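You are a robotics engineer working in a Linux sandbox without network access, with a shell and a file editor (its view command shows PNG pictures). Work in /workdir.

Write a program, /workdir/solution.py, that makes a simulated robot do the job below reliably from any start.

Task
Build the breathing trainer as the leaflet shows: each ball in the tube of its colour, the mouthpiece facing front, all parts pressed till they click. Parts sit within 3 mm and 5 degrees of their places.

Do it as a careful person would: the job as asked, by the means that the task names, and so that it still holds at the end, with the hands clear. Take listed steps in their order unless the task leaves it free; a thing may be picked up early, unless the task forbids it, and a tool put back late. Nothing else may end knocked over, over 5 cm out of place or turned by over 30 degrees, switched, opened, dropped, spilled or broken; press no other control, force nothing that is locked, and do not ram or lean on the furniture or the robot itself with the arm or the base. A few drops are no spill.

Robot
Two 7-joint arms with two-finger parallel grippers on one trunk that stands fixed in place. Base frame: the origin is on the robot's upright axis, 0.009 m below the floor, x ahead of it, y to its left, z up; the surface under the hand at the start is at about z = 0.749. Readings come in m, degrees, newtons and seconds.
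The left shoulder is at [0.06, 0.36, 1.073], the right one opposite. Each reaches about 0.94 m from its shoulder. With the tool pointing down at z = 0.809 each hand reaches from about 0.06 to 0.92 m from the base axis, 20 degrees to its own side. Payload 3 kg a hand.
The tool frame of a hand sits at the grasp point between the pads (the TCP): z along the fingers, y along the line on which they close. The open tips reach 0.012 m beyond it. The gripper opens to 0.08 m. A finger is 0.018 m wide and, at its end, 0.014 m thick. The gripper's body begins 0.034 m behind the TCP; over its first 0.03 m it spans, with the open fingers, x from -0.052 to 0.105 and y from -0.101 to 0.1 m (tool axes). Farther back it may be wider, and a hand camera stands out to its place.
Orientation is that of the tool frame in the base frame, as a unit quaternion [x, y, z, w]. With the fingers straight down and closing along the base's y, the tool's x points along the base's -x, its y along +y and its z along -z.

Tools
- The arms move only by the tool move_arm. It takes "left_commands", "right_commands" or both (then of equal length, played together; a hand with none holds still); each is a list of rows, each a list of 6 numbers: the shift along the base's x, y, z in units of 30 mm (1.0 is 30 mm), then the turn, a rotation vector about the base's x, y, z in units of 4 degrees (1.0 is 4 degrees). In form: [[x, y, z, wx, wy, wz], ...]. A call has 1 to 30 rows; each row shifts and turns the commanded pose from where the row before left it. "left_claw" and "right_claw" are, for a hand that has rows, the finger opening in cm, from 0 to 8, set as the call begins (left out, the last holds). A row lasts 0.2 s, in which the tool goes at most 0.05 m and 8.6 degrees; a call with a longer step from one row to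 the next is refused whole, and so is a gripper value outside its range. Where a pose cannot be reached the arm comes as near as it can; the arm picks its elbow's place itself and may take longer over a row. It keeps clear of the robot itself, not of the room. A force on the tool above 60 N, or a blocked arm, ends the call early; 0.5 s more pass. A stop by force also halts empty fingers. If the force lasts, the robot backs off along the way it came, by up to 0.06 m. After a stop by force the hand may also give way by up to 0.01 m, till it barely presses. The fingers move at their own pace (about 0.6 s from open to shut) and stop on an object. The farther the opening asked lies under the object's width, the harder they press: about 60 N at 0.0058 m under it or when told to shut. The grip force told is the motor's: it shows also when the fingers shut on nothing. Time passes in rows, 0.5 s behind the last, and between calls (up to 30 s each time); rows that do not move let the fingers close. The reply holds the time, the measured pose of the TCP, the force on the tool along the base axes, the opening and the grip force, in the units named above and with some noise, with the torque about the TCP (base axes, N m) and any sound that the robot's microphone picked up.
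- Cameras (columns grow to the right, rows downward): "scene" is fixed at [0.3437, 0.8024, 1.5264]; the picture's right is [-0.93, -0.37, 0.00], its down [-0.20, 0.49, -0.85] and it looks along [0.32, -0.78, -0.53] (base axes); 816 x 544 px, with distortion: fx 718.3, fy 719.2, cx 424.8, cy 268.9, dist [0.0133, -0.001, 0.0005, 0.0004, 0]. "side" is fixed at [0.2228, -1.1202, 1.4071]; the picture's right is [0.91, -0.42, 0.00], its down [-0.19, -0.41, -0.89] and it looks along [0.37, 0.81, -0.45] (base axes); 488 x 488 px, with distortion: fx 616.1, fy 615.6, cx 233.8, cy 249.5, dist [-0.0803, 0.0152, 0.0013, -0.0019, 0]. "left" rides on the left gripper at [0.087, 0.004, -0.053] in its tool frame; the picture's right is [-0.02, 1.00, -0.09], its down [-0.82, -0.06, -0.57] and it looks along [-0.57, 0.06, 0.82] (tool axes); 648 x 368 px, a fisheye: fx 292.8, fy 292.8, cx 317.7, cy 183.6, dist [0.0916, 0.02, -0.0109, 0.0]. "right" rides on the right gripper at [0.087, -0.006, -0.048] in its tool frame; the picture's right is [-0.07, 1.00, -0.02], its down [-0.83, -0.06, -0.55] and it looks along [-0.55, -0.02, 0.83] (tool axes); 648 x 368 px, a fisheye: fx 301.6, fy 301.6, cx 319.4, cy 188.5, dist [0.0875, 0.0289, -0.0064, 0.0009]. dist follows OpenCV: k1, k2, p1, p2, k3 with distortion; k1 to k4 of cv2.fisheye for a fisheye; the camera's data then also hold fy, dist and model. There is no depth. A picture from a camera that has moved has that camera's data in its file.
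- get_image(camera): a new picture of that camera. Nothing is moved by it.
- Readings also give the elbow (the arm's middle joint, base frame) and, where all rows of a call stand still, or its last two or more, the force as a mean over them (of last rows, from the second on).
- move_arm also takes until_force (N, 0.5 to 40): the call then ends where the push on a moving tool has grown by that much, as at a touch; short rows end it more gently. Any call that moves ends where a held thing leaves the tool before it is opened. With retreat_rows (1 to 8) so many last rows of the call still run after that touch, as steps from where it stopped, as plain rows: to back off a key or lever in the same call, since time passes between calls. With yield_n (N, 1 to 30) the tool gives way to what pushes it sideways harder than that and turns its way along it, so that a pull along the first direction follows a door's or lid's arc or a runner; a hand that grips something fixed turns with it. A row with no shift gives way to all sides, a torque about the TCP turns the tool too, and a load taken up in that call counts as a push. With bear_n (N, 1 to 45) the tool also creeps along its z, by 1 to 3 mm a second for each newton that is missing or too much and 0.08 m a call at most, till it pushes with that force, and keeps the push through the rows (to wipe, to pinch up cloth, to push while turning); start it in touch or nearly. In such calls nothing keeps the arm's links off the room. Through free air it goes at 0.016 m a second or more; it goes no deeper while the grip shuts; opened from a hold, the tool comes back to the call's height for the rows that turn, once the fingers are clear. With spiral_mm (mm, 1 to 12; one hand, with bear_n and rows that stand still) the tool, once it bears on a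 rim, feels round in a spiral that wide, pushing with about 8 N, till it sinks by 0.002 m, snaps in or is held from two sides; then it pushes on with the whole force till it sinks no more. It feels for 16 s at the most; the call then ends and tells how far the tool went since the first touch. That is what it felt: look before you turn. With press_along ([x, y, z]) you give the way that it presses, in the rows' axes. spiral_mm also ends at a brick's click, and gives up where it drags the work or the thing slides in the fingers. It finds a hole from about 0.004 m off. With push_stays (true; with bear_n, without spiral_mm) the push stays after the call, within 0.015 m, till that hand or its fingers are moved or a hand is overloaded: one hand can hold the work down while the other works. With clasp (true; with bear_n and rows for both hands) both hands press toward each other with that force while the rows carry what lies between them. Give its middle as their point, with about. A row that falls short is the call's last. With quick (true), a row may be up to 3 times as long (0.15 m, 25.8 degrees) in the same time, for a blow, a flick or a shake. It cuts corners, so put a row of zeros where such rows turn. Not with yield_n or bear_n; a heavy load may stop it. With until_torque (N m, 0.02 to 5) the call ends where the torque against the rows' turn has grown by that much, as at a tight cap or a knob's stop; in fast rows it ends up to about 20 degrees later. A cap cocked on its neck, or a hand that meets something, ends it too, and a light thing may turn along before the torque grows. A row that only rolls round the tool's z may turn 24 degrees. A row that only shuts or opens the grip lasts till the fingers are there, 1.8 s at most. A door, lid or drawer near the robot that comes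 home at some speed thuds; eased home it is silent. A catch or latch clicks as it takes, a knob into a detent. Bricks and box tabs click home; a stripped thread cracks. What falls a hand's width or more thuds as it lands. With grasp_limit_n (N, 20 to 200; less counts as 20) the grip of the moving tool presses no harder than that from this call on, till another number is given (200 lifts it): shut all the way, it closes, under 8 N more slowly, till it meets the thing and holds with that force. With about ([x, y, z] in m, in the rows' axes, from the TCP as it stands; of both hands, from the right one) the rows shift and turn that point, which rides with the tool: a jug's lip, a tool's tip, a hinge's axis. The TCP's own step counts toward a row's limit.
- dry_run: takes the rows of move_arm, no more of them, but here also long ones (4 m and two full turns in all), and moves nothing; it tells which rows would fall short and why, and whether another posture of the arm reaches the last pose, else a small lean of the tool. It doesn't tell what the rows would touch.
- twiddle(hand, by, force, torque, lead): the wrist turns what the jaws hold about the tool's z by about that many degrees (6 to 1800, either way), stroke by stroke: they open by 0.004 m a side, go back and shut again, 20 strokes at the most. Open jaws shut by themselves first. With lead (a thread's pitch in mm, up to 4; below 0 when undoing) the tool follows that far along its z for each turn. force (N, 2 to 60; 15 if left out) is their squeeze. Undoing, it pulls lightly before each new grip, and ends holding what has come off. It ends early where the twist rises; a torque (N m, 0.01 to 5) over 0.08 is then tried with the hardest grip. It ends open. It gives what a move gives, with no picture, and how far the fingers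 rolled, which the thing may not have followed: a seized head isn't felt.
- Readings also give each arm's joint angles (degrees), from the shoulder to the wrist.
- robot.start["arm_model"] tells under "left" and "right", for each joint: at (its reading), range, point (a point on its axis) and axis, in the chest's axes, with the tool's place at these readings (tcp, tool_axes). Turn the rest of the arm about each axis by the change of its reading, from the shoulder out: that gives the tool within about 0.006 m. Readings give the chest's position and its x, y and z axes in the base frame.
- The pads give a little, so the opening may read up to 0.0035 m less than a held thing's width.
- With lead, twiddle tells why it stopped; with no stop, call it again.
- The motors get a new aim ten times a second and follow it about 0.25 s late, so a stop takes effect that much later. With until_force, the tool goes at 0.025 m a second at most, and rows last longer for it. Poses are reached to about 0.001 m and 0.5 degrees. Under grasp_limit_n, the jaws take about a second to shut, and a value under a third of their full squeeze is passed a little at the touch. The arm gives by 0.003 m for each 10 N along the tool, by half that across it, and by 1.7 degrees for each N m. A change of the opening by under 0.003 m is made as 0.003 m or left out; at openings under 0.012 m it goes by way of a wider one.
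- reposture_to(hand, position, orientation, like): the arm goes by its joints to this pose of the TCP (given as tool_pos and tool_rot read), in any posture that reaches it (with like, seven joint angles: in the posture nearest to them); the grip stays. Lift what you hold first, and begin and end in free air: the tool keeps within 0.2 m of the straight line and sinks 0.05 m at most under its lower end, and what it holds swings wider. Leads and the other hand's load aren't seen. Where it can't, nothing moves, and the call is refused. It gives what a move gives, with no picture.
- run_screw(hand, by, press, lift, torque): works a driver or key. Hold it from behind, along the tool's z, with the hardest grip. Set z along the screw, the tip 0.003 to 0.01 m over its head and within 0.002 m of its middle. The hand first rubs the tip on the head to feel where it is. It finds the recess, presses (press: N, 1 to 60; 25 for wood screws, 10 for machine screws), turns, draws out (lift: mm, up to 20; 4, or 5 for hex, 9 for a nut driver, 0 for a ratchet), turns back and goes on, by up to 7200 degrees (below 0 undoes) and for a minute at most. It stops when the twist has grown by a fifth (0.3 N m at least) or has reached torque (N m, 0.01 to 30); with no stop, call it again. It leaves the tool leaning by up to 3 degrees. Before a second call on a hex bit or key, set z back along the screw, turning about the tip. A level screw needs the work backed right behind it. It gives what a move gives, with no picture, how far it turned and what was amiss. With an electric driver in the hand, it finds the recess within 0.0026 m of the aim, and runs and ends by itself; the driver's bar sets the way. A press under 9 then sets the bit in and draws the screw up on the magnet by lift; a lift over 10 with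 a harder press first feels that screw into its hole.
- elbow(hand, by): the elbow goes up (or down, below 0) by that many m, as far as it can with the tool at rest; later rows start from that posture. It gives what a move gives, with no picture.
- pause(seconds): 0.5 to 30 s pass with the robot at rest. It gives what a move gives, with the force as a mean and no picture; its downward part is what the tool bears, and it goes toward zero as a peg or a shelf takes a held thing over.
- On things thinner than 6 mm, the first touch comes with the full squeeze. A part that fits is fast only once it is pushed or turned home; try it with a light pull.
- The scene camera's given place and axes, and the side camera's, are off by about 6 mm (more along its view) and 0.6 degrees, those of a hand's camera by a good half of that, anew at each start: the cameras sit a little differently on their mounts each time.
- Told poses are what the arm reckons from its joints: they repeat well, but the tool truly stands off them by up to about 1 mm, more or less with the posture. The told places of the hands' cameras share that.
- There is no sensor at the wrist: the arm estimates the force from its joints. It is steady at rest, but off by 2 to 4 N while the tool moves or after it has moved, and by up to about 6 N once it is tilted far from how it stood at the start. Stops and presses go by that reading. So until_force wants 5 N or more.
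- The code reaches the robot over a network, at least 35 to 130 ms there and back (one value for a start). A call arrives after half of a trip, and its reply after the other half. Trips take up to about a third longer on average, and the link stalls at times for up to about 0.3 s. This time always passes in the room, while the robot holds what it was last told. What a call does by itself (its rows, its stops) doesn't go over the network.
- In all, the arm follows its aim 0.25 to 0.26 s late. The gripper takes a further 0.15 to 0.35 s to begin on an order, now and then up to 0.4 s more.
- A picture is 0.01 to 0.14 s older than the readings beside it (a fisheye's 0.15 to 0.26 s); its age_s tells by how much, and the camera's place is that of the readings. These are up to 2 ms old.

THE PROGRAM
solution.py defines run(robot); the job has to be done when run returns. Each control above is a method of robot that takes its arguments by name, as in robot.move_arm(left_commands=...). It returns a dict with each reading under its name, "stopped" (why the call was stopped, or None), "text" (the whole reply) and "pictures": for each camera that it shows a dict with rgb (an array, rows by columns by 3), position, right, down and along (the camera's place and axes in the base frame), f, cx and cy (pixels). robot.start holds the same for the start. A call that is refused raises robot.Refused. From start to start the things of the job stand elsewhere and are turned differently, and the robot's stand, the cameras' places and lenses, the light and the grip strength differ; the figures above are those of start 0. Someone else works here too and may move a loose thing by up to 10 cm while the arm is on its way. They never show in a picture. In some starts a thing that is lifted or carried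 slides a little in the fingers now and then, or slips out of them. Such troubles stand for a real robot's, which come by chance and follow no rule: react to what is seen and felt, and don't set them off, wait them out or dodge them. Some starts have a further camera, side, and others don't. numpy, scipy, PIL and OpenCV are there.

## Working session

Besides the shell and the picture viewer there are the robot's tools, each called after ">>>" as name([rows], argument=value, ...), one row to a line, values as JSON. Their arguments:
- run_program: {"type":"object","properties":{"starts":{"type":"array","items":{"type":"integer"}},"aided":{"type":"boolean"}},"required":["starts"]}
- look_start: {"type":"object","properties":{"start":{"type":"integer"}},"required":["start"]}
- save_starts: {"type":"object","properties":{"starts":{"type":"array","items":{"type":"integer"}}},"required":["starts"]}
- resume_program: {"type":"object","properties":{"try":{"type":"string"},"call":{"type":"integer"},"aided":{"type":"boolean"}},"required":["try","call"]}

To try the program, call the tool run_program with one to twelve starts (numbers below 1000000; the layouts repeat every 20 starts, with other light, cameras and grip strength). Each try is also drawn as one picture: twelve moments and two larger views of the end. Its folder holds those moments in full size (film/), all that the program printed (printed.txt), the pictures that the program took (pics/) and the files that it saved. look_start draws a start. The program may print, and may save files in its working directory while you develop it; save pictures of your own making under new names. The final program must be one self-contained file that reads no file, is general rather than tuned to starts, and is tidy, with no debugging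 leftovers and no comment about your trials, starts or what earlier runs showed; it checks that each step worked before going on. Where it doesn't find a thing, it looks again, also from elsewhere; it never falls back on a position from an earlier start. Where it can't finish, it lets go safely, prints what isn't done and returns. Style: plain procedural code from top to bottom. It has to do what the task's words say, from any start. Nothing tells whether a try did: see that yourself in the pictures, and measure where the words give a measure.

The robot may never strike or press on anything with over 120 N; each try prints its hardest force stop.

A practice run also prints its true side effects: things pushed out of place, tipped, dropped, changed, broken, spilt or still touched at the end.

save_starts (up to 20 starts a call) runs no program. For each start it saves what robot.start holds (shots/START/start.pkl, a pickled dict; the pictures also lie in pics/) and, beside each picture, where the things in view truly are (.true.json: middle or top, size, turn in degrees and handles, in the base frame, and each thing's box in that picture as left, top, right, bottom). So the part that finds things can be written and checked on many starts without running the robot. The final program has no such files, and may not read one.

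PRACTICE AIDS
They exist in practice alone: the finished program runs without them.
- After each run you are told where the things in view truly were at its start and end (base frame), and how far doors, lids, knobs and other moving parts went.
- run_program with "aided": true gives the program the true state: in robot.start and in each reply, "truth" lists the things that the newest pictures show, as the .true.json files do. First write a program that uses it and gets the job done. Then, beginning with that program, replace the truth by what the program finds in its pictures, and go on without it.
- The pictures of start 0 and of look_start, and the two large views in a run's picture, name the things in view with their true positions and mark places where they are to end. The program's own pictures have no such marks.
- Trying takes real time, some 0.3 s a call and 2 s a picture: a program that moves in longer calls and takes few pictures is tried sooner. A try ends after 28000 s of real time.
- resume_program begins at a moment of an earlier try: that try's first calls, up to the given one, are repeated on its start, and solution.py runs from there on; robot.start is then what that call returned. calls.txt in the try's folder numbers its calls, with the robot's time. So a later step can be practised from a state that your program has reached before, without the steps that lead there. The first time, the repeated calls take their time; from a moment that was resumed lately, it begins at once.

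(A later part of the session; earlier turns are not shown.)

>>> run_program(starts=[90,91,92,93,94,95,96,97,98,99])

```text
start 90: the program ran to its end; ended at 1539 s after 990 calls; force stops 0; side effects: none; picture: runs/056_start90/film.png
truly, at the start (base frame, m): trainer base middle [0.775, -0.081, 0.797], turned 162.0 degrees; red ball middle [0.78, -0.304, 0.759], turned -60.0 degrees; yellow ball middle [0.771, -0.236, 0.762], turned 36.0 degrees; green ball middle [0.787, -0.351, 0.759], turned 175.0 degrees; red banded tube middle [0.679, 0.058, 0.792], turned -77.0 degrees; yellow banded tube middle [0.867, 0.09, 0.755], turned 35.0 degrees; green banded tube middle [0.771, 0.128, 0.792], turned -83.0 degrees; trainer top middle [0.639, -0.091, 0.749], turned -94.0 degrees; breath filter middle [0.598, -0.26, 0.764], turned 100.0 degrees; mouthpiece middle [0.662, -0.318, 0.753], turned -124.0 degrees; white dust cap middle [0.647, 0.259, 0.749], turned -112.0 degrees; blue dust cap middle [0.748, 0.252, 0.749], turned -77.0 degrees; blue eye cup middle [0.664, 0.346, 0.762], turned -72.0 degrees; ball holder middle [0.78, -0.304, 0.746], turned -82.0 degrees; grooved post middle [0.865, 0.323, 0.834], turned -102.0 degrees; white eye cup middle [0.784, 0.393, 0.762], turned -46.0 degrees
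truly, at the end (base frame, m): trainer base middle [0.689, -0.05, 0.797], turned -100.0 degrees; red ball middle [0.71, -0.011, 0.761], turned -62.0 degrees; yellow ball middle [0.702, -0.052, 0.761], turned 37.0 degrees; green ball middle [0.695, -0.094, 0.761], turned -64.0 degrees; red banded tube middle [0.71, -0.011, 0.802], turned -147.0 degrees; yellow banded tube middle [0.703, -0.053, 0.802], turned -30.0 degrees; green banded tube middle [0.695, -0.095, 0.802], turned 87.0 degrees; trainer top middle [0.712, -0.054, 0.856], turned -100.0 degrees; breath filter middle [0.654, -0.044, 0.788], turned 130.0 degrees; mouthpiece middle [0.646, -0.043, 0.824], turned -100.0 degrees; burn gel box middle [0.582, -0.579, 0.755], turned -137.0 degrees; cold pack box middle [0.696, -0.585, 0.76], turned -95.0 degrees; brown carton left bottom flap middle [0.608, -0.702, 0.749], turned to 0.0 degrees (shut 90.0, open 0.0); top sign middle [0.71, 0.53, 0.763], turned -57.0 degrees; brown carton front bottom flap middle [0.582, -0.726, 0.742], turned to 0.0 degrees (shut 90.0, open 0.0); brown carton left wall middle [0.672, -0.758, 0.749], turned to 2.0 degrees (shut 90.0, open 0.0)
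truly, parts that move: brown carton left bottom flap turns from 90 (shut) to 0 (open) degrees: 0 at the start, 0 to 0 on the way, 0 at the end; brown carton front bottom flap turns from 90 (shut) to 0 (open) degrees: 0 at the start, 0 to 0 on the way, 0 at the end; brown carton left wall turns from 90 (shut) to 0 (open) degrees: 2 at the start, 2 to 2 on the way, 2 at the end
The breathing trainer is built.

start 91: the program ran to its end; ended at 1713 s after 1131 calls; force stops 0; side effects: none; picture: runs/056_start91/film.png
truly, at the start (base frame, m): trainer base middle [0.763, -0.127, 0.798], turned -42.0 degrees; red ball middle [0.755, -0.393, 0.76], turned -126.0 degrees; yellow ball middle [0.614, -0.296, 0.751], turned 31.0 degrees; green ball middle [0.757, -0.348, 0.76], turned -116.0 degrees; red banded tube middle [0.852, 0.195, 0.793], turned -90.0 degrees; yellow banded tube middle [0.817, 0.081, 0.755], turned -19.0 degrees; green banded tube middle [0.634, 0.046, 0.755], turned 111.0 degrees; trainer top middle [0.606, -0.147, 0.749], turned 138.0 degrees; breath filter middle [0.586, -0.294, 0.764], turned 147.0 degrees; mouthpiece middle [0.655, -0.25, 0.766], turned -146.0 degrees; ball holder middle [0.757, -0.348, 0.746], turned -92.0 degrees; burn gel box middle [0.614, -0.553, 0.757], turned -79.0 degrees; white dust cap middle [0.563, 0.276, 0.748], turned -89.0 degrees; cold pack box middle [0.773, -0.539, 0.759], turned -145.0 degrees; blue dust cap middle [0.716, 0.289, 0.748], turned -63.0 degrees; blue eye cup middle [0.624, 0.409, 0.759], turned -69.0 degrees
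truly, at the end (base frame, m): trainer base middle [0.688, 0.031, 0.798], turned -92.0 degrees; red ball middle [0.703, 0.073, 0.761], turned 145.0 degrees; yellow ball middle [0.702, 0.03, 0.761], turned 70.0 degrees; green ball middle [0.699, -0.012, 0.761], turned -106.0 degrees; red banded tube middle [0.703, 0.074, 0.803], turned -162.0 degrees; yellow banded tube middle [0.702, 0.031, 0.803], turned 23.0 degrees; green banded tube middle [0.7, -0.012, 0.803], turned -173.0 degrees; trainer top middle [0.712, 0.03, 0.856], turned -93.0 degrees; breath filter middle [0.652, 0.033, 0.788], turned -174.0 degrees; mouthpiece middle [0.643, 0.033, 0.824], turned -93.0 degrees; top sign middle [0.614, 0.588, 0.763], turned -85.0 degrees; burn gel box middle [0.614, -0.553, 0.757], turned -79.0 degrees; brown carton left bottom flap middle [0.62, -0.754, 0.749], turned to 0.0 degrees (shut 90.0, open 0.0); blue eye cup middle [0.624, 0.409, 0.759], turned -69.0 degrees; station base middle [0.768, 0.657, 0.758], turned -89.0 degrees; cold pack box middle [0.773, -0.539, 0.759], turned -145.0 degrees
truly, parts that move: brown carton left bottom flap turns from 90 (shut) to 0 (open) degrees: 0 at the start, 0 to 0 on the way, 0 at the end; brown carton front bottom flap turns from 90 (shut) to 0 (open) degrees: 0 at the start, 0 to 0 on the way, 0 at the end; brown carton left wall turns from 90 (shut) to 0 (open) degrees: 2 at the start, 2 to 2 on the way, 2 at the end
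Setback: stopped in row 4 (left hand): the held thing left the tool.
Setback: the filter is no longer where it was.
The breathing trainer is built.

start 92: the program ran to its end; ended at 1172 s after 785 calls; force stops 0; side effects: none; picture: runs/056_start92/film.png
truly, at the start (base frame, m): trainer base middle [0.854, 0.12, 0.795], turned 8.0 degrees; red ball middle [0.783, -0.326, 0.764], turned 22.0 degrees; yellow ball middle [0.818, -0.226, 0.761], turned -102.0 degrees; green ball middle [0.808, -0.272, 0.761], turned -102.0 degrees; red banded tube middle [0.721, 0.149, 0.755], turned 71.0 degrees; yellow banded tube middle [0.821, -0.106, 0.79], turned -65.0 degrees; green banded tube middle [0.695, -0.144, 0.755], turned -155.0 degrees; trainer top middle [0.603, 0.132, 0.75], turned 50.0 degrees; breath filter middle [0.692, -0.238, 0.764], turned 38.0 degrees; mouthpiece middle [0.631, -0.339, 0.765], turned -71.0 degrees; white dust cap middle [0.583, 0.25, 0.749], turned -80.0 degrees; blue eye cup middle [0.571, 0.344, 0.761], turned -78.0 degrees; blue dust cap middle [0.681, 0.273, 0.749], turned -128.0 degrees; grooved post middle [0.759, 0.35, 0.829], turned -111.0 degrees; white eye cup middle [0.651, 0.383, 0.761], turned -56.0 degrees
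truly, at the end (base frame, m): trainer base middle [0.672, -0.018, 0.795], turned -77.0 degrees; red ball middle [0.676, 0.024, 0.761], turned 106.0 degrees; yellow ball middle [0.686, -0.015, 0.761], turned -8.0 degrees; green ball middle [0.695, -0.054, 0.761], turned 152.0 degrees; red banded tube middle [0.675, 0.024, 0.8], turned -77.0 degrees; yellow banded tube middle [0.685, -0.015, 0.8], turned -101.0 degrees; green banded tube middle [0.694, -0.054, 0.8], turned -66.0 degrees; trainer top middle [0.694, -0.013, 0.849], turned -77.0 degrees; breath filter middle [0.639, -0.026, 0.786], turned 51.0 degrees; mouthpiece middle [0.632, -0.027, 0.82], turned -77.0 degrees; top sign middle [0.593, 0.549, 0.766], turned -60.0 degrees; burn gel box middle [0.588, -0.577, 0.759], turned -69.0 degrees; eye pad box middle [0.637, 0.708, 0.772], turned -97.0 degrees; eye pad box middle [0.613, 0.788, 0.772], turned -81.0 degrees; cold pack box middle [0.753, -0.545, 0.759], turned -133.0 degrees; brown carton left bottom flap middle [0.698, -0.739, 0.75], turned to 0.0 degrees (shut 90.0, open 0.0)
truly, parts that move: brown carton left bottom flap turns from 90 (shut) to 0 (open) degrees: 0 at the start, 0 to 0 on the way, 0 at the end; brown carton front bottom flap turns from 90 (shut) to 0 (open) degrees: 0 at the start, 0 to 0 on the way, 0 at the end
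The breathing trainer is built.

start 93: the program ran to its end; ended at 1483 s after 982 calls; force stops 0; side effects: none; picture: runs/056_start93/film.png
truly, at the start (base frame, m): trainer base middle [0.726, 0.086, 0.801], turned -72.0 degrees; red ball middle [0.782, -0.09, 0.761], turned 19.0 degrees; yellow ball middle [0.81, -0.177, 0.761], turned -93.0 degrees; green ball middle [0.796, -0.133, 0.761], turned -44.0 degrees; red banded tube middle [0.812, 0.371, 0.757], turned 94.0 degrees; yellow banded tube middle [0.732, 0.326, 0.796], turned -66.0 degrees; green banded tube middle [0.833, 0.197, 0.757], turned 151.0 degrees; trainer top middle [0.639, -0.039, 0.751], turned 117.0 degrees; breath filter middle [0.712, -0.222, 0.766], turned -53.0 degrees; mouthpiece middle [0.883, -0.029, 0.768], turned -88.0 degrees; blue dust cap middle [0.633, 0.434, 0.749], turned -136.0 degrees; white dust cap middle [0.531, 0.503, 0.749], turned -49.0 degrees; blue eye cup middle [0.589, 0.564, 0.761], turned -33.0 degrees; grooved post middle [0.73, 0.575, 0.833], turned -137.0 degrees; burn gel box middle [0.727, -0.339, 0.758], turned -109.0 degrees; small mirror middle [0.822, 0.529, 0.791], turned -137.0 degrees
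truly, at the end (base frame, m): trainer base middle [0.69, 0.15, 0.801], turned -72.0 degrees; red ball middle [0.69, 0.197, 0.763], turned -52.0 degrees; yellow ball middle [0.704, 0.155, 0.763], turned 164.0 degrees; green ball middle [0.717, 0.113, 0.763], turned -114.0 degrees; red banded tube middle [0.69, 0.197, 0.806], turned 89.0 degrees; yellow banded tube middle [0.704, 0.155, 0.806], turned -143.0 degrees; green banded tube middle [0.718, 0.113, 0.806], turned 69.0 degrees; trainer top middle [0.714, 0.158, 0.861], turned -71.0 degrees; breath filter middle [0.655, 0.139, 0.791], turned 55.0 degrees; mouthpiece middle [0.647, 0.136, 0.828], turned -72.0 degrees; grooved post middle [0.73, 0.575, 0.833], turned -137.0 degrees; blue eye cup middle [0.589, 0.564, 0.761], turned -33.0 degrees; white eye cup middle [0.605, 0.665, 0.761], turned -115.0 degrees; grooved post middle [0.783, 0.624, 0.833], turned -137.0 degrees; white dust cap middle [0.531, 0.503, 0.749], turned -49.0 degrees; top sign middle [0.533, 0.761, 0.764], turned -77.0 degrees
truly, parts that move: brown carton right bottom flap turns from 90 (shut) to 0 (open) degrees: -0 at the start, -0 to -0 on the way, -0 at the end; brown carton back bottom flap turns from 90 (shut) to 0 (open) degrees: 0 at the start, 0 to 0 on the way, 0 at the end; brown carton back wall turns from 90 (shut) to 0 (open) degrees: 178 at the start, 178 to 178 on the way, 178 at the end; brown carton front bottom flap turns from 90 (shut) to 0 (open) degrees: 0 at the start, 0 to 0 on the way, 0 at the end; brown carton left bottom flap turns from 90 (shut) to 0 (open) degrees: 0 at the start, 0 to 0 on the way, 0 at the end
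The breathing trainer is built.

start 94: the program ran to its end; ended at 1599 s after 1023 calls; force stops 0; side effects: none; picture: runs/056_start94/film.png
truly, at the start (base frame, m): trainer base middle [0.773, -0.114, 0.796], turned 78.0 degrees; red ball middle [0.673, -0.499, 0.745], turned 111.0 degrees; yellow ball middle [0.772, -0.28, 0.754], turned 125.0 degrees; green ball middle [0.751, -0.321, 0.754], turned -133.0 degrees; red banded tube middle [0.826, 0.172, 0.791], turned -93.0 degrees; yellow banded tube middle [0.789, 0.042, 0.75], turned -145.0 degrees; green banded tube middle [0.765, 0.145, 0.791], turned -102.0 degrees; trainer top middle [0.62, 0.029, 0.744], turned 142.0 degrees; breath filter middle [0.623, -0.127, 0.76], turned -85.0 degrees; mouthpiece middle [0.591, -0.283, 0.748], turned 156.0 degrees; blue dust cap middle [0.695, 0.285, 0.742], turned -123.0 degrees; burn gel box middle [0.562, -0.532, 0.751], turned -101.0 degrees; white dust cap middle [0.62, 0.352, 0.742], turned -85.0 degrees; ball holder middle [0.751, -0.321, 0.74], turned -117.0 degrees; grooved post middle [0.836, 0.342, 0.826], turned -150.0 degrees; blue eye cup middle [0.665, 0.438, 0.754], turned -56.0 degrees
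truly, at the end (base frame, m): trainer base middle [0.69, 0.015, 0.796], turned -87.0 degrees; red ball middle [0.703, 0.062, 0.756], turned 133.0 degrees; yellow ball middle [0.706, 0.016, 0.756], turned 169.0 degrees; green ball middle [0.708, -0.03, 0.756], turned -180.0 degrees; red banded tube middle [0.703, 0.062, 0.801], turned -51.0 degrees; yellow banded tube middle [0.705, 0.016, 0.801], turned 8.0 degrees; green banded tube middle [0.707, -0.03, 0.801], turned 169.0 degrees; trainer top middle [0.716, 0.016, 0.859], turned -88.0 degrees; breath filter middle [0.651, 0.013, 0.786], turned -73.0 degrees; mouthpiece middle [0.642, 0.013, 0.824], turned -88.0 degrees; burn gel box middle [0.562, -0.532, 0.751], turned -101.0 degrees; cold pack box middle [0.703, -0.578, 0.76], turned -87.0 degrees; top sign middle [0.724, 0.551, 0.759], turned -68.0 degrees; brown carton left bottom flap middle [0.609, -0.762, 0.742], turned to 0.0 degrees (shut 90.0, open 0.0); blue eye cup middle [0.665, 0.438, 0.754], turned -56.0 degrees; eye pad box middle [0.72, 0.741, 0.767], turned -101.0 degrees
truly, parts that move: brown carton left bottom flap turns from 90 (shut) to 0 (open) degrees: 0 at the start, 0 to 0 on the way, 0 at the end; brown carton front bottom flap turns from 90 (shut) to 0 (open) degrees: 0 at the start, 0 to 0 on the way, 0 at the end; brown carton left wall turns from 90 (shut) to 0 (open) degrees: 2 at the start, 2 to 2 on the way, 2 at the end
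The breathing trainer is built.

start 95: the program ran to its end; ended at 1431 s after 929 calls; force stops 0; side effects: bt mouthpiece was dropped, not set down; picture: runs/056_start95/film.png
truly, at the start (base frame, m): trainer base middle [0.831, -0.033, 0.795], turned 99.0 degrees; red ball middle [0.78, -0.196, 0.757], turned 110.0 degrees; yellow ball middle [0.747, -0.144, 0.76], turned 46.0 degrees; green ball middle [0.801, -0.236, 0.757], turned 137.0 degrees; red banded tube middle [0.811, 0.15, 0.751], turned 74.0 degrees; yellow banded tube middle [0.602, 0.1, 0.751], turned 80.0 degrees; green banded tube middle [0.737, 0.124, 0.79], turned -118.0 degrees; trainer top middle [0.7, 0.231, 0.745], turned 99.0 degrees; breath filter middle [0.651, -0.149, 0.761], turned -166.0 degrees; mouthpiece middle [0.648, -0.291, 0.763], turned -50.0 degrees; white dust cap middle [0.567, 0.308, 0.744], turned -69.0 degrees; burn gel box middle [0.642, -0.47, 0.751], turned -112.0 degrees; ball holder middle [0.78, -0.196, 0.742], turned -63.0 degrees; blue dust cap middle [0.61, 0.391, 0.744], turned -87.0 degrees; grooved post middle [0.788, 0.358, 0.829], turned -51.0 degrees; grooved post middle [0.741, 0.415, 0.829], turned -51.0 degrees
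truly, at the end (base frame, m): trainer base middle [0.686, -0.014, 0.795], turned -90.0 degrees; red ball middle [0.7, 0.031, 0.757], turned -40.0 degrees; yellow ball middle [0.701, -0.014, 0.757], turned -94.0 degrees; green ball middle [0.7, -0.059, 0.757], turned 107.0 degrees; red banded tube middle [0.701, 0.031, 0.801], turned -91.0 degrees; yellow banded tube middle [0.701, -0.014, 0.801], turned 161.0 degrees; green banded tube middle [0.701, -0.058, 0.801], turned -168.0 degrees; trainer top middle [0.711, -0.014, 0.856], turned -91.0 degrees; breath filter middle [0.649, -0.014, 0.786], turned 83.0 degrees; mouthpiece middle [0.665, -0.292, 0.763], turned -28.0 degrees; top sign middle [0.575, 0.712, 0.761], turned -55.0 degrees; blue eye cup middle [0.577, 0.467, 0.755], turned -65.0 degrees; white eye cup middle [0.657, 0.496, 0.755], turned -126.0 degrees; burn gel box middle [0.642, -0.47, 0.751], turned -112.0 degrees; eye pad box middle [0.57, 0.784, 0.767], turned -91.0 degrees; grooved post middle [0.741, 0.415, 0.829], turned -51.0 degrees
truly, parts that move: brown carton left bottom flap turns from 90 (shut) to 0 (open) degrees: 0 at the start, 0 to 0 on the way, 0 at the end; brown carton front bottom flap turns from 90 (shut) to 0 (open) degrees: 0 at the start, 0 to 0 on the way, 0 at the end; brown carton left wall turns from 90 (shut) to 0 (open) degrees: 2 at the start, 2 to 2 on the way, 2 at the end
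Setback: the yellow tube is no longer where it was.
Setback: the mouthpiece can't be brought to its seat as it is held.
Setback: there is no place to put the mouthpiece down.
Setback: there is no place to put the mouthpiece down.
Setback: there is no place to put the mouthpiece down.
Setback: there is no place to put the mouthpiece down.
Setback: there is no place to put the mouthpiece down.
Setback: there is no place to put the mouthpiece down.
Setback: there is no place to put the mouthpiece down.
Setback: there is no place to put the mouthpiece down.
Setback: there is no place to put the mouthpiece down.
Setback: there is no place to put the mouthpiece down.
Setback: there is no place to put the mouthpiece down.
Setback: there is no place to put the mouthpiece down.
Setback: there is no place to put the mouthpiece down.
Setback: there is no place to put the mouthpiece down.
Setback: there is no place to put the mouthpiece down.
Setback: there is no place to put the mouthpiece down.
Setback: there is no place to put the mouthpiece down.
Not done: mouthpiece.

start 96: the program ran to its end; ended at 1771 s after 1119 calls; force stops 0; side effects: none; picture: runs/056_start96/film.png
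truly, at the start (base frame, m): trainer base middle [0.654, -0.092, 0.804], turned 170.0 degrees; red ball middle [0.852, -0.266, 0.754], turned -4.0 degrees; yellow ball middle [0.746, -0.188, 0.754], turned 91.0 degrees; green ball middle [0.708, -0.305, 0.764], turned -100.0 degrees; red banded tube middle [0.615, 0.103, 0.798], turned -65.0 degrees; yellow banded tube middle [0.812, 0.021, 0.758], turned -96.0 degrees; green banded tube middle [0.755, 0.21, 0.798], turned -77.0 degrees; trainer top middle [0.919, 0.171, 0.752], turned -103.0 degrees; breath filter middle [0.557, -0.257, 0.768], turned -111.0 degrees; mouthpiece middle [0.668, -0.279, 0.756], turned 13.0 degrees; ball holder middle [0.708, -0.305, 0.749], turned -103.0 degrees; white dust cap middle [0.667, 0.301, 0.75], turned -67.0 degrees; burn gel box middle [0.546, -0.48, 0.758], turned -100.0 degrees; blue eye cup middle [0.731, 0.375, 0.761], turned -97.0 degrees; blue dust cap middle [0.784, 0.293, 0.75], turned -96.0 degrees; cold pack box middle [0.625, -0.582, 0.761], turned -119.0 degrees
truly, at the end (base frame, m): trainer base middle [0.646, -0.071, 0.804], turned -89.0 degrees; red ball middle [0.661, -0.025, 0.764], turned -34.0 degrees; yellow ball middle [0.661, -0.07, 0.764], turned -107.0 degrees; green ball middle [0.662, -0.115, 0.764], turned -149.0 degrees; red banded tube middle [0.66, -0.025, 0.809], turned -144.0 degrees; yellow banded tube middle [0.661, -0.071, 0.809], turned -130.0 degrees; green banded tube middle [0.662, -0.116, 0.809], turned 174.0 degrees; trainer top middle [0.672, -0.07, 0.865], turned -89.0 degrees; breath filter middle [0.608, -0.071, 0.794], turned -61.0 degrees; mouthpiece middle [0.599, -0.071, 0.831], turned -89.0 degrees; cold pack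 box middle [0.625, -0.582, 0.761], turned -119.0 degrees; burn gel box middle [0.546, -0.48, 0.758], turned -100.0 degrees; brown carton left wall middle [0.522, -0.718, 0.751], turned to 2.0 degrees (shut 90.0, open 0.0); brown carton left top flap middle [0.607, -0.721, 0.751], turned to 0.0 degrees (shut 90.0, open 0.0); foil blanket box middle [0.732, -0.621, 0.769], turned -108.0 degrees; brown carton left bottom flap middle [0.438, -0.716, 0.751], turned to 0.0 degrees (shut 90.0, open 0.0)
truly, parts that move: brown carton left wall turns from 90 (shut) to 0 (open) degrees: 2 at the start, 2 to 2 on the way, 2 at the end; brown carton left top flap turns from 90 (shut) to 0 (open) degrees: 0 at the start, 0 to 0 on the way, 0 at the end; brown carton left bottom flap turns from 90 (shut) to 0 (open) degrees: 0 at the start, 0 to 0 on the way, 0 at the end; brown carton front top flap turns from 90 (shut) to 0 (open) degrees: 0 at the start, 0 to 0 on the way, 0 at the end
Setback: stopped in row 10 (left hand): the held thing left the tool.
Setback: the fingers met something on their way to the mouthpiece.
Setback: the fingers met something on their way to the mouthpiece.
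The breathing trainer is built.

start 97: the program ran to its end; ended at 1129 s after 745 calls; force stops 0; side effects: none; picture: runs/056_start97/film.png
truly, at the start (base frame, m): trainer base middle [0.713, -0.136, 0.792], turned -112.0 degrees; red ball middle [0.764, -0.377, 0.753], turned 13.0 degrees; yellow ball middle [0.694, -0.314, 0.753], turned -132.0 degrees; green ball middle [0.703, -0.339, 0.756], turned -9.0 degrees; red banded tube middle [0.805, 0.026, 0.787], turned -136.0 degrees; yellow banded tube middle [0.764, 0.1, 0.787], turned -108.0 degrees; green banded tube middle [0.709, 0.016, 0.748], turned -37.0 degrees; trainer top middle [0.509, -0.386, 0.742], turned -80.0 degrees; breath filter middle [0.617, -0.4, 0.758], turned -173.0 degrees; mouthpiece middle [0.57, 0.038, 0.759], turned -121.0 degrees; ball holder middle [0.729, -0.346, 0.739], turned -42.0 degrees; top sign middle [0.631, 0.611, 0.756], turned -111.0 degrees; burn gel box middle [0.534, -0.629, 0.748], turned -130.0 degrees; white eye cup middle [0.658, 0.423, 0.755], turned -138.0 degrees; cold pack box middle [0.645, -0.615, 0.75], turned -100.0 degrees; eye pad box middle [0.695, 0.697, 0.763], turned -102.0 degrees
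truly, at the end (base frame, m): trainer base middle [0.656, -0.106, 0.792], turned -91.0 degrees; red ball middle [0.671, -0.063, 0.754], turned 83.0 degrees; yellow ball middle [0.67, -0.107, 0.754], turned -172.0 degrees; green ball middle [0.669, -0.151, 0.754], turned -180.0 degrees; red banded tube middle [0.671, -0.062, 0.797], turned 144.0 degrees; yellow banded tube middle [0.67, -0.106, 0.797], turned 101.0 degrees; green banded tube middle [0.669, -0.151, 0.797], turned -80.0 degrees; trainer top middle [0.68, -0.107, 0.853], turned -91.0 degrees; breath filter middle [0.619, -0.106, 0.782], turned -104.0 degrees; mouthpiece middle [0.61, -0.106, 0.819], turned -90.0 degrees; burn gel box middle [0.534, -0.629, 0.748], turned -130.0 degrees; cold pack box middle [0.645, -0.615, 0.75], turned -100.0 degrees; white eye cup middle [0.658, 0.423, 0.755], turned -138.0 degrees; foil blanket box middle [0.756, -0.624, 0.748], turned -137.0 degrees; brown carton left bottom flap middle [0.542, -0.8, 0.741], turned to 0.0 degrees (shut 90.0, open 0.0); brown carton left wall middle [0.624, -0.823, 0.741], turned to 2.0 degrees (shut 90.0, open 0.0)
truly, parts that move: brown carton left bottom flap turns from 90 (shut) to 0 (open) degrees: 0 at the start, 0 to 0 on the way, 0 at the end; brown carton left wall turns from 90 (shut) to 0 (open) degrees: 2 at the start, 2 to 2 on the way, 2 at the end
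The breathing trainer is built.

start 98: the program ran to its end; ended at 1884 s after 1153 calls; force stops 0; side effects: none; picture: runs/056_start98/film.png
truly, at the start (base frame, m): trainer base middle [0.628, 0.032, 0.786], turned 86.0 degrees; red ball middle [0.874, -0.332, 0.741], turned 4.0 degrees; yellow ball middle [0.777, -0.173, 0.751], turned 178.0 degrees; green ball middle [0.799, -0.199, 0.753], turned 99.0 degrees; red banded tube middle [0.705, 0.24, 0.781], turned -97.0 degrees; yellow banded tube middle [0.803, 0.016, 0.745], turned -2.0 degrees; green banded tube middle [0.741, 0.111, 0.781], turned -126.0 degrees; trainer top middle [0.795, 0.153, 0.739], turned 150.0 degrees; breath filter middle [0.658, -0.17, 0.754], turned 149.0 degrees; mouthpiece middle [0.713, -0.366, 0.743], turned -84.0 degrees; ball holder middle [0.798, -0.208, 0.737], turned -59.0 degrees; white dust cap middle [0.564, 0.371, 0.738], turned -67.0 degrees; burn gel box middle [0.644, -0.508, 0.745], turned -104.0 degrees; blue dust cap middle [0.692, 0.326, 0.738], turned -64.0 degrees; blue eye cup middle [0.647, 0.419, 0.75], turned -78.0 degrees; grooved post middle [0.818, 0.343, 0.824], turned -88.0 degrees
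truly, at the end (base frame, m): trainer base middle [0.687, -0.013, 0.786], turned -91.0 degrees; red ball middle [0.701, 0.027, 0.75], turned 121.0 degrees; yellow ball middle [0.7, -0.013, 0.75], turned 177.0 degrees; green ball middle [0.699, -0.055, 0.75], turned -172.0 degrees; red banded tube middle [0.701, 0.028, 0.791], turned 162.0 degrees; yellow banded tube middle [0.7, -0.013, 0.791], turned 85.0 degrees; green banded tube middle [0.7, -0.055, 0.791], turned 164.0 degrees; trainer top middle [0.71, -0.014, 0.843], turned -91.0 degrees; breath filter middle [0.652, -0.013, 0.777], turned 148.0 degrees; mouthpiece middle [0.644, -0.013, 0.812], turned -91.0 degrees; top sign middle [0.588, 0.595, 0.753], turned -98.0 degrees; white eye cup middle [0.649, 0.519, 0.75], turned -31.0 degrees; burn gel box middle [0.644, -0.508, 0.745], turned -104.0 degrees; eye pad box middle [0.6, 0.784, 0.759], turned -92.0 degrees; blue eye cup middle [0.647, 0.419, 0.75], turned -78.0 degrees; cold pack box middle [0.748, -0.525, 0.748], turned -89.0 degrees
truly, parts that move: brown carton left bottom flap turns from 90 (shut) to 0 (open) degrees: 0 at the start, 0 to 0 on the way, 0 at the end; brown carton front bottom flap turns from 90 (shut) to 0 (open) degrees: 0 at the start, 0 to 0 on the way, 0 at the end; brown carton left wall turns from 90 (shut) to 0 (open) degrees: 2 at the start, 2 to 2 on the way, 2 at the end
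Setback: stopped in row 6 (left hand): the held thing left the tool.
Setback: a part left the fingers.
The breathing trainer is built.

start 99: the program ran to its end; ended at 1450 s after 920 calls; force stops 0; side effects: none; picture: runs/056_start99/film.png
truly, at the start (base frame, m): trainer base middle [0.788, -0.05, 0.794], turned -39.0 degrees; red ball middle [0.752, -0.236, 0.756], turned -116.0 degrees; yellow ball middle [0.749, -0.278, 0.756], turned -148.0 degrees; green ball middle [0.755, -0.194, 0.756], turned -149.0 degrees; red banded tube middle [0.554, 0.108, 0.789], turned -75.0 degrees; yellow banded tube middle [0.793, 0.102, 0.789], turned -58.0 degrees; green banded tube middle [0.673, 0.112, 0.75], turned -40.0 degrees; trainer top middle [0.6, -0.099, 0.744], turned 176.0 degrees; breath filter middle [0.602, -0.018, 0.76], turned 179.0 degrees; mouthpiece middle [0.667, -0.284, 0.748], turned -36.0 degrees; blue dust cap middle [0.605, 0.293, 0.743], turned -54.0 degrees; white dust cap middle [0.526, 0.301, 0.743], turned -131.0 degrees; grooved post middle [0.739, 0.413, 0.828], turned -135.0 degrees; blue eye cup middle [0.525, 0.462, 0.755], turned -116.0 degrees; white eye cup middle [0.633, 0.458, 0.755], turned -88.0 degrees; ball holder middle [0.752, -0.236, 0.741], turned -94.0 degrees
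truly, at the end (base frame, m): trainer base middle [0.699, -0.046, 0.794], turned -90.0 degrees; red ball middle [0.714, -0.001, 0.756], turned 142.0 degrees; yellow ball middle [0.713, -0.046, 0.756], turned -179.0 degrees; green ball middle [0.713, -0.09, 0.756], turned -120.0 degrees; red banded tube middle [0.714, -0.002, 0.799], turned -135.0 degrees; yellow banded tube middle [0.714, -0.046, 0.799], turned -129.0 degrees; green banded tube middle [0.713, -0.09, 0.799], turned -91.0 degrees; trainer top middle [0.724, -0.046, 0.854], turned -90.0 degrees; breath filter middle [0.662, -0.045, 0.784], turned 178.0 degrees; mouthpiece middle [0.654, -0.045, 0.821], turned -89.0 degrees; top sign middle [0.53, 0.588, 0.757], turned -73.0 degrees; burn gel box middle [0.634, -0.522, 0.752], turned -103.0 degrees; eye pad box middle [0.536, 0.754, 0.765], turned -90.0 degrees; blue eye cup middle [0.525, 0.462, 0.755], turned -116.0 degrees; white eye cup middle [0.633, 0.458, 0.755], turned -88.0 degrees; grooved post middle [0.739, 0.413, 0.828], turned -135.0 degrees
truly, parts that move: brown carton left bottom flap turns from 90 (shut) to 0 (open) degrees: 0 at the start, 0 to 0 on the way, 0 at the end; brown carton left wall turns from 90 (shut) to 0 (open) degrees: 2 at the start, 2 to 2 on the way, 2 at the end; brown carton front bottom flap turns from 90 (shut) to 0 (open) degrees: 0 at the start, 0 to 0 on the way, 0 at the end; brown carton left top flap turns from 90 (shut) to 0 (open) degrees: 0 at the start, 0 to 0 on the way, 0 at the end
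The breathing trainer is built.
```

```bash
cd /workdir; ls runs/056_start95/pics | grep png | sort -n | tail -12; tail -n +780 runs/056_start95/calls.txt | awk '{printf "%s:%s:%s ", $1,$2,substr($4,1,4)}' | cut -c1-2600; cat dev/mont.py
```

```text
834_left.png
844_right.png
851_right.png
859_right.png
881_right.png
886_right.png
911_right.png
916_right.png
921_right.png
926_right.png
933_right.png
941_right.png
780:1176.2:dry_ 781:1182.8:move 782:1185.7:move 783:1186.4:move 784:1187.8:move 785:1187.9:dry_ 786:1192.3:move 787:1193.6:move 788:1195.0:paus 789:1195.0:get_ 790:1197.0:move 791:1198.6:move 792:1199.7:move 793:1200.8:paus 794:1202.1:move 795:1203.4:paus 796:1203.5:get_ 797:1204.7:dry_ 798:1211.2:move 799:1217.7:move 800:1218.5:move 801:1219.8:move 802:1221.2:paus 803:1221.2:get_ 804:1223.7:move 805:1224.8:move 806:1227.5:move 807:1228.3:move 808:1229.0:move 809:1229.8:move 810:1230.5:move 811:1231.3:move 812:1232.0:move 813:1232.8:move 814:1234.5:move 815:1236.3:move 816:1237.4:paus 817:1239.0:move 818:1239.7:move 819:1240.1:dry_ 820:1246.7:move 821:1248.8:move 822:1249.5:move 823:1251.1:move 824:1252.5:paus 825:1252.5:get_ 826:1252.6:dry_ 827:1255.5:move 828:1256.3:move 829:1257.6:paus 830:1257.7:get_ 831:1261.0:move 832:1261.2:dry_ 833:1267.7:move 834:1268.5:move 835:1269.8:move 836:1273.2:move 837:1273.9:move 838:1274.7:move 839:1275.4:move 840:1276.1:move 841:1276.9:move 842:1277.7:move 843:1278.4:move 844:1279.2:move 845:1280.9:move 846:1281.7:move 847:1283.2:move 848:1283.7:dry_ 849:1290.2:move 850:1292.6:move 851:1293.3:move 852:1294.7:move 853:1296.0:paus 854:1296.1:get_ 855:1296.2:dry_ 856:1299.1:move 857:1299.9:move 858:1301.2:paus 859:1301.3:get_ 860:1302.0:dry_ 861:1308.0:move 862:1309.1:move 863:1310.4:paus 864:1310.5:get_ 865:1310.6:dry_ 866:1316.2:move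 867:1316.9:move 868:1318.2:paus 869:1318.3:get_ 870:1321.7:move 871:1321.9:dry_ 872:1328.5:move 873:1330.2:move 874:1331.7:move 875:1333.0:paus 876:1333.1:get_ 877:1335.1:move 878:1336.7:move 879:1337.8:move 880:1338.8:paus 881:1340.2:move 882:1341.5:paus 883:1341.6:get_ 884:1343.9:paus 885:1345.1:move 886:1346.7:paus 887:1347.8:move 888:1349.4:paus 889:1350.6:move 890:1352.1:paus 891:1353.3:move 892:1354.9:paus 893:1356.0:move 894:1357.6:paus 895:1358.7:move 896:1360.3:paus 897:1361.5:move 898:1363.0:paus 899:1364.2:move 900:1365.8:paus 901:1366.9:move 902:1368.5:paus 903:1369.6:move 904:1371.2:paus 905:1372.3:move 906:1373.9:paus 907:1375.1:move 908:1376.6:paus 909:1377.8:move 910:1379.4:paus 911:1380.5:move 912:1382.1:paus 913:1383.2:move 914:1384.8:paus 915:1386.0:move 916:1387.5:paus 917:1388.7:move 918:1395.2:move 919:1401.8:move 920:1408.3:move 921:1414.9:move 922:1421.4:move 923:1422.2:move 924:1423.3:move 925:1424.9:paus 926:1426.0:move 927:1426.1:dry_ 928:1430.6:move 929:1431.4:move 
import sys,glob,json,os
from PIL import Image,ImageDraw
d,a,b=sys.argv[1],int(sys.argv[2]),int(sys.argv[3]); cols=int(sys.argv[4]) if len(sys.argv)>4 else 3
fs=sorted([f for f in glob.glob(f'/workdir/runs/{d}/pics/*.png') if a<=int(os.path.basename(f).split('_')[0])<=b],key=lambda f:int(os.path.basename(f).split('_')[0]))
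w=1296//cols; h=w*368//648
W=Image.new('RGB',(w*cols,h*((len(fs)+cols-1)//cols)))
for i,f in enumerate(fs):
    im=Image.open(f).convert('RGB').resize((w,h),Image.LANCZOS).rotate(180); p=json.load(open(f[:-3]+'json'))['position']
    ImageDraw.Draw(im).text((3,3),os.path.basename(f)[:-4]+' '+str([round(x,2) for x in p]),fill=(255,0,255)); W.paste(im,((i%cols)*w,(i//cols)*h))
W.save('/workdir/v/m.png'); print(len(fs))
```

```bash
cd /workdir && python3 dev/mont.py 056_start95 921 941 2
```

```text
4
```

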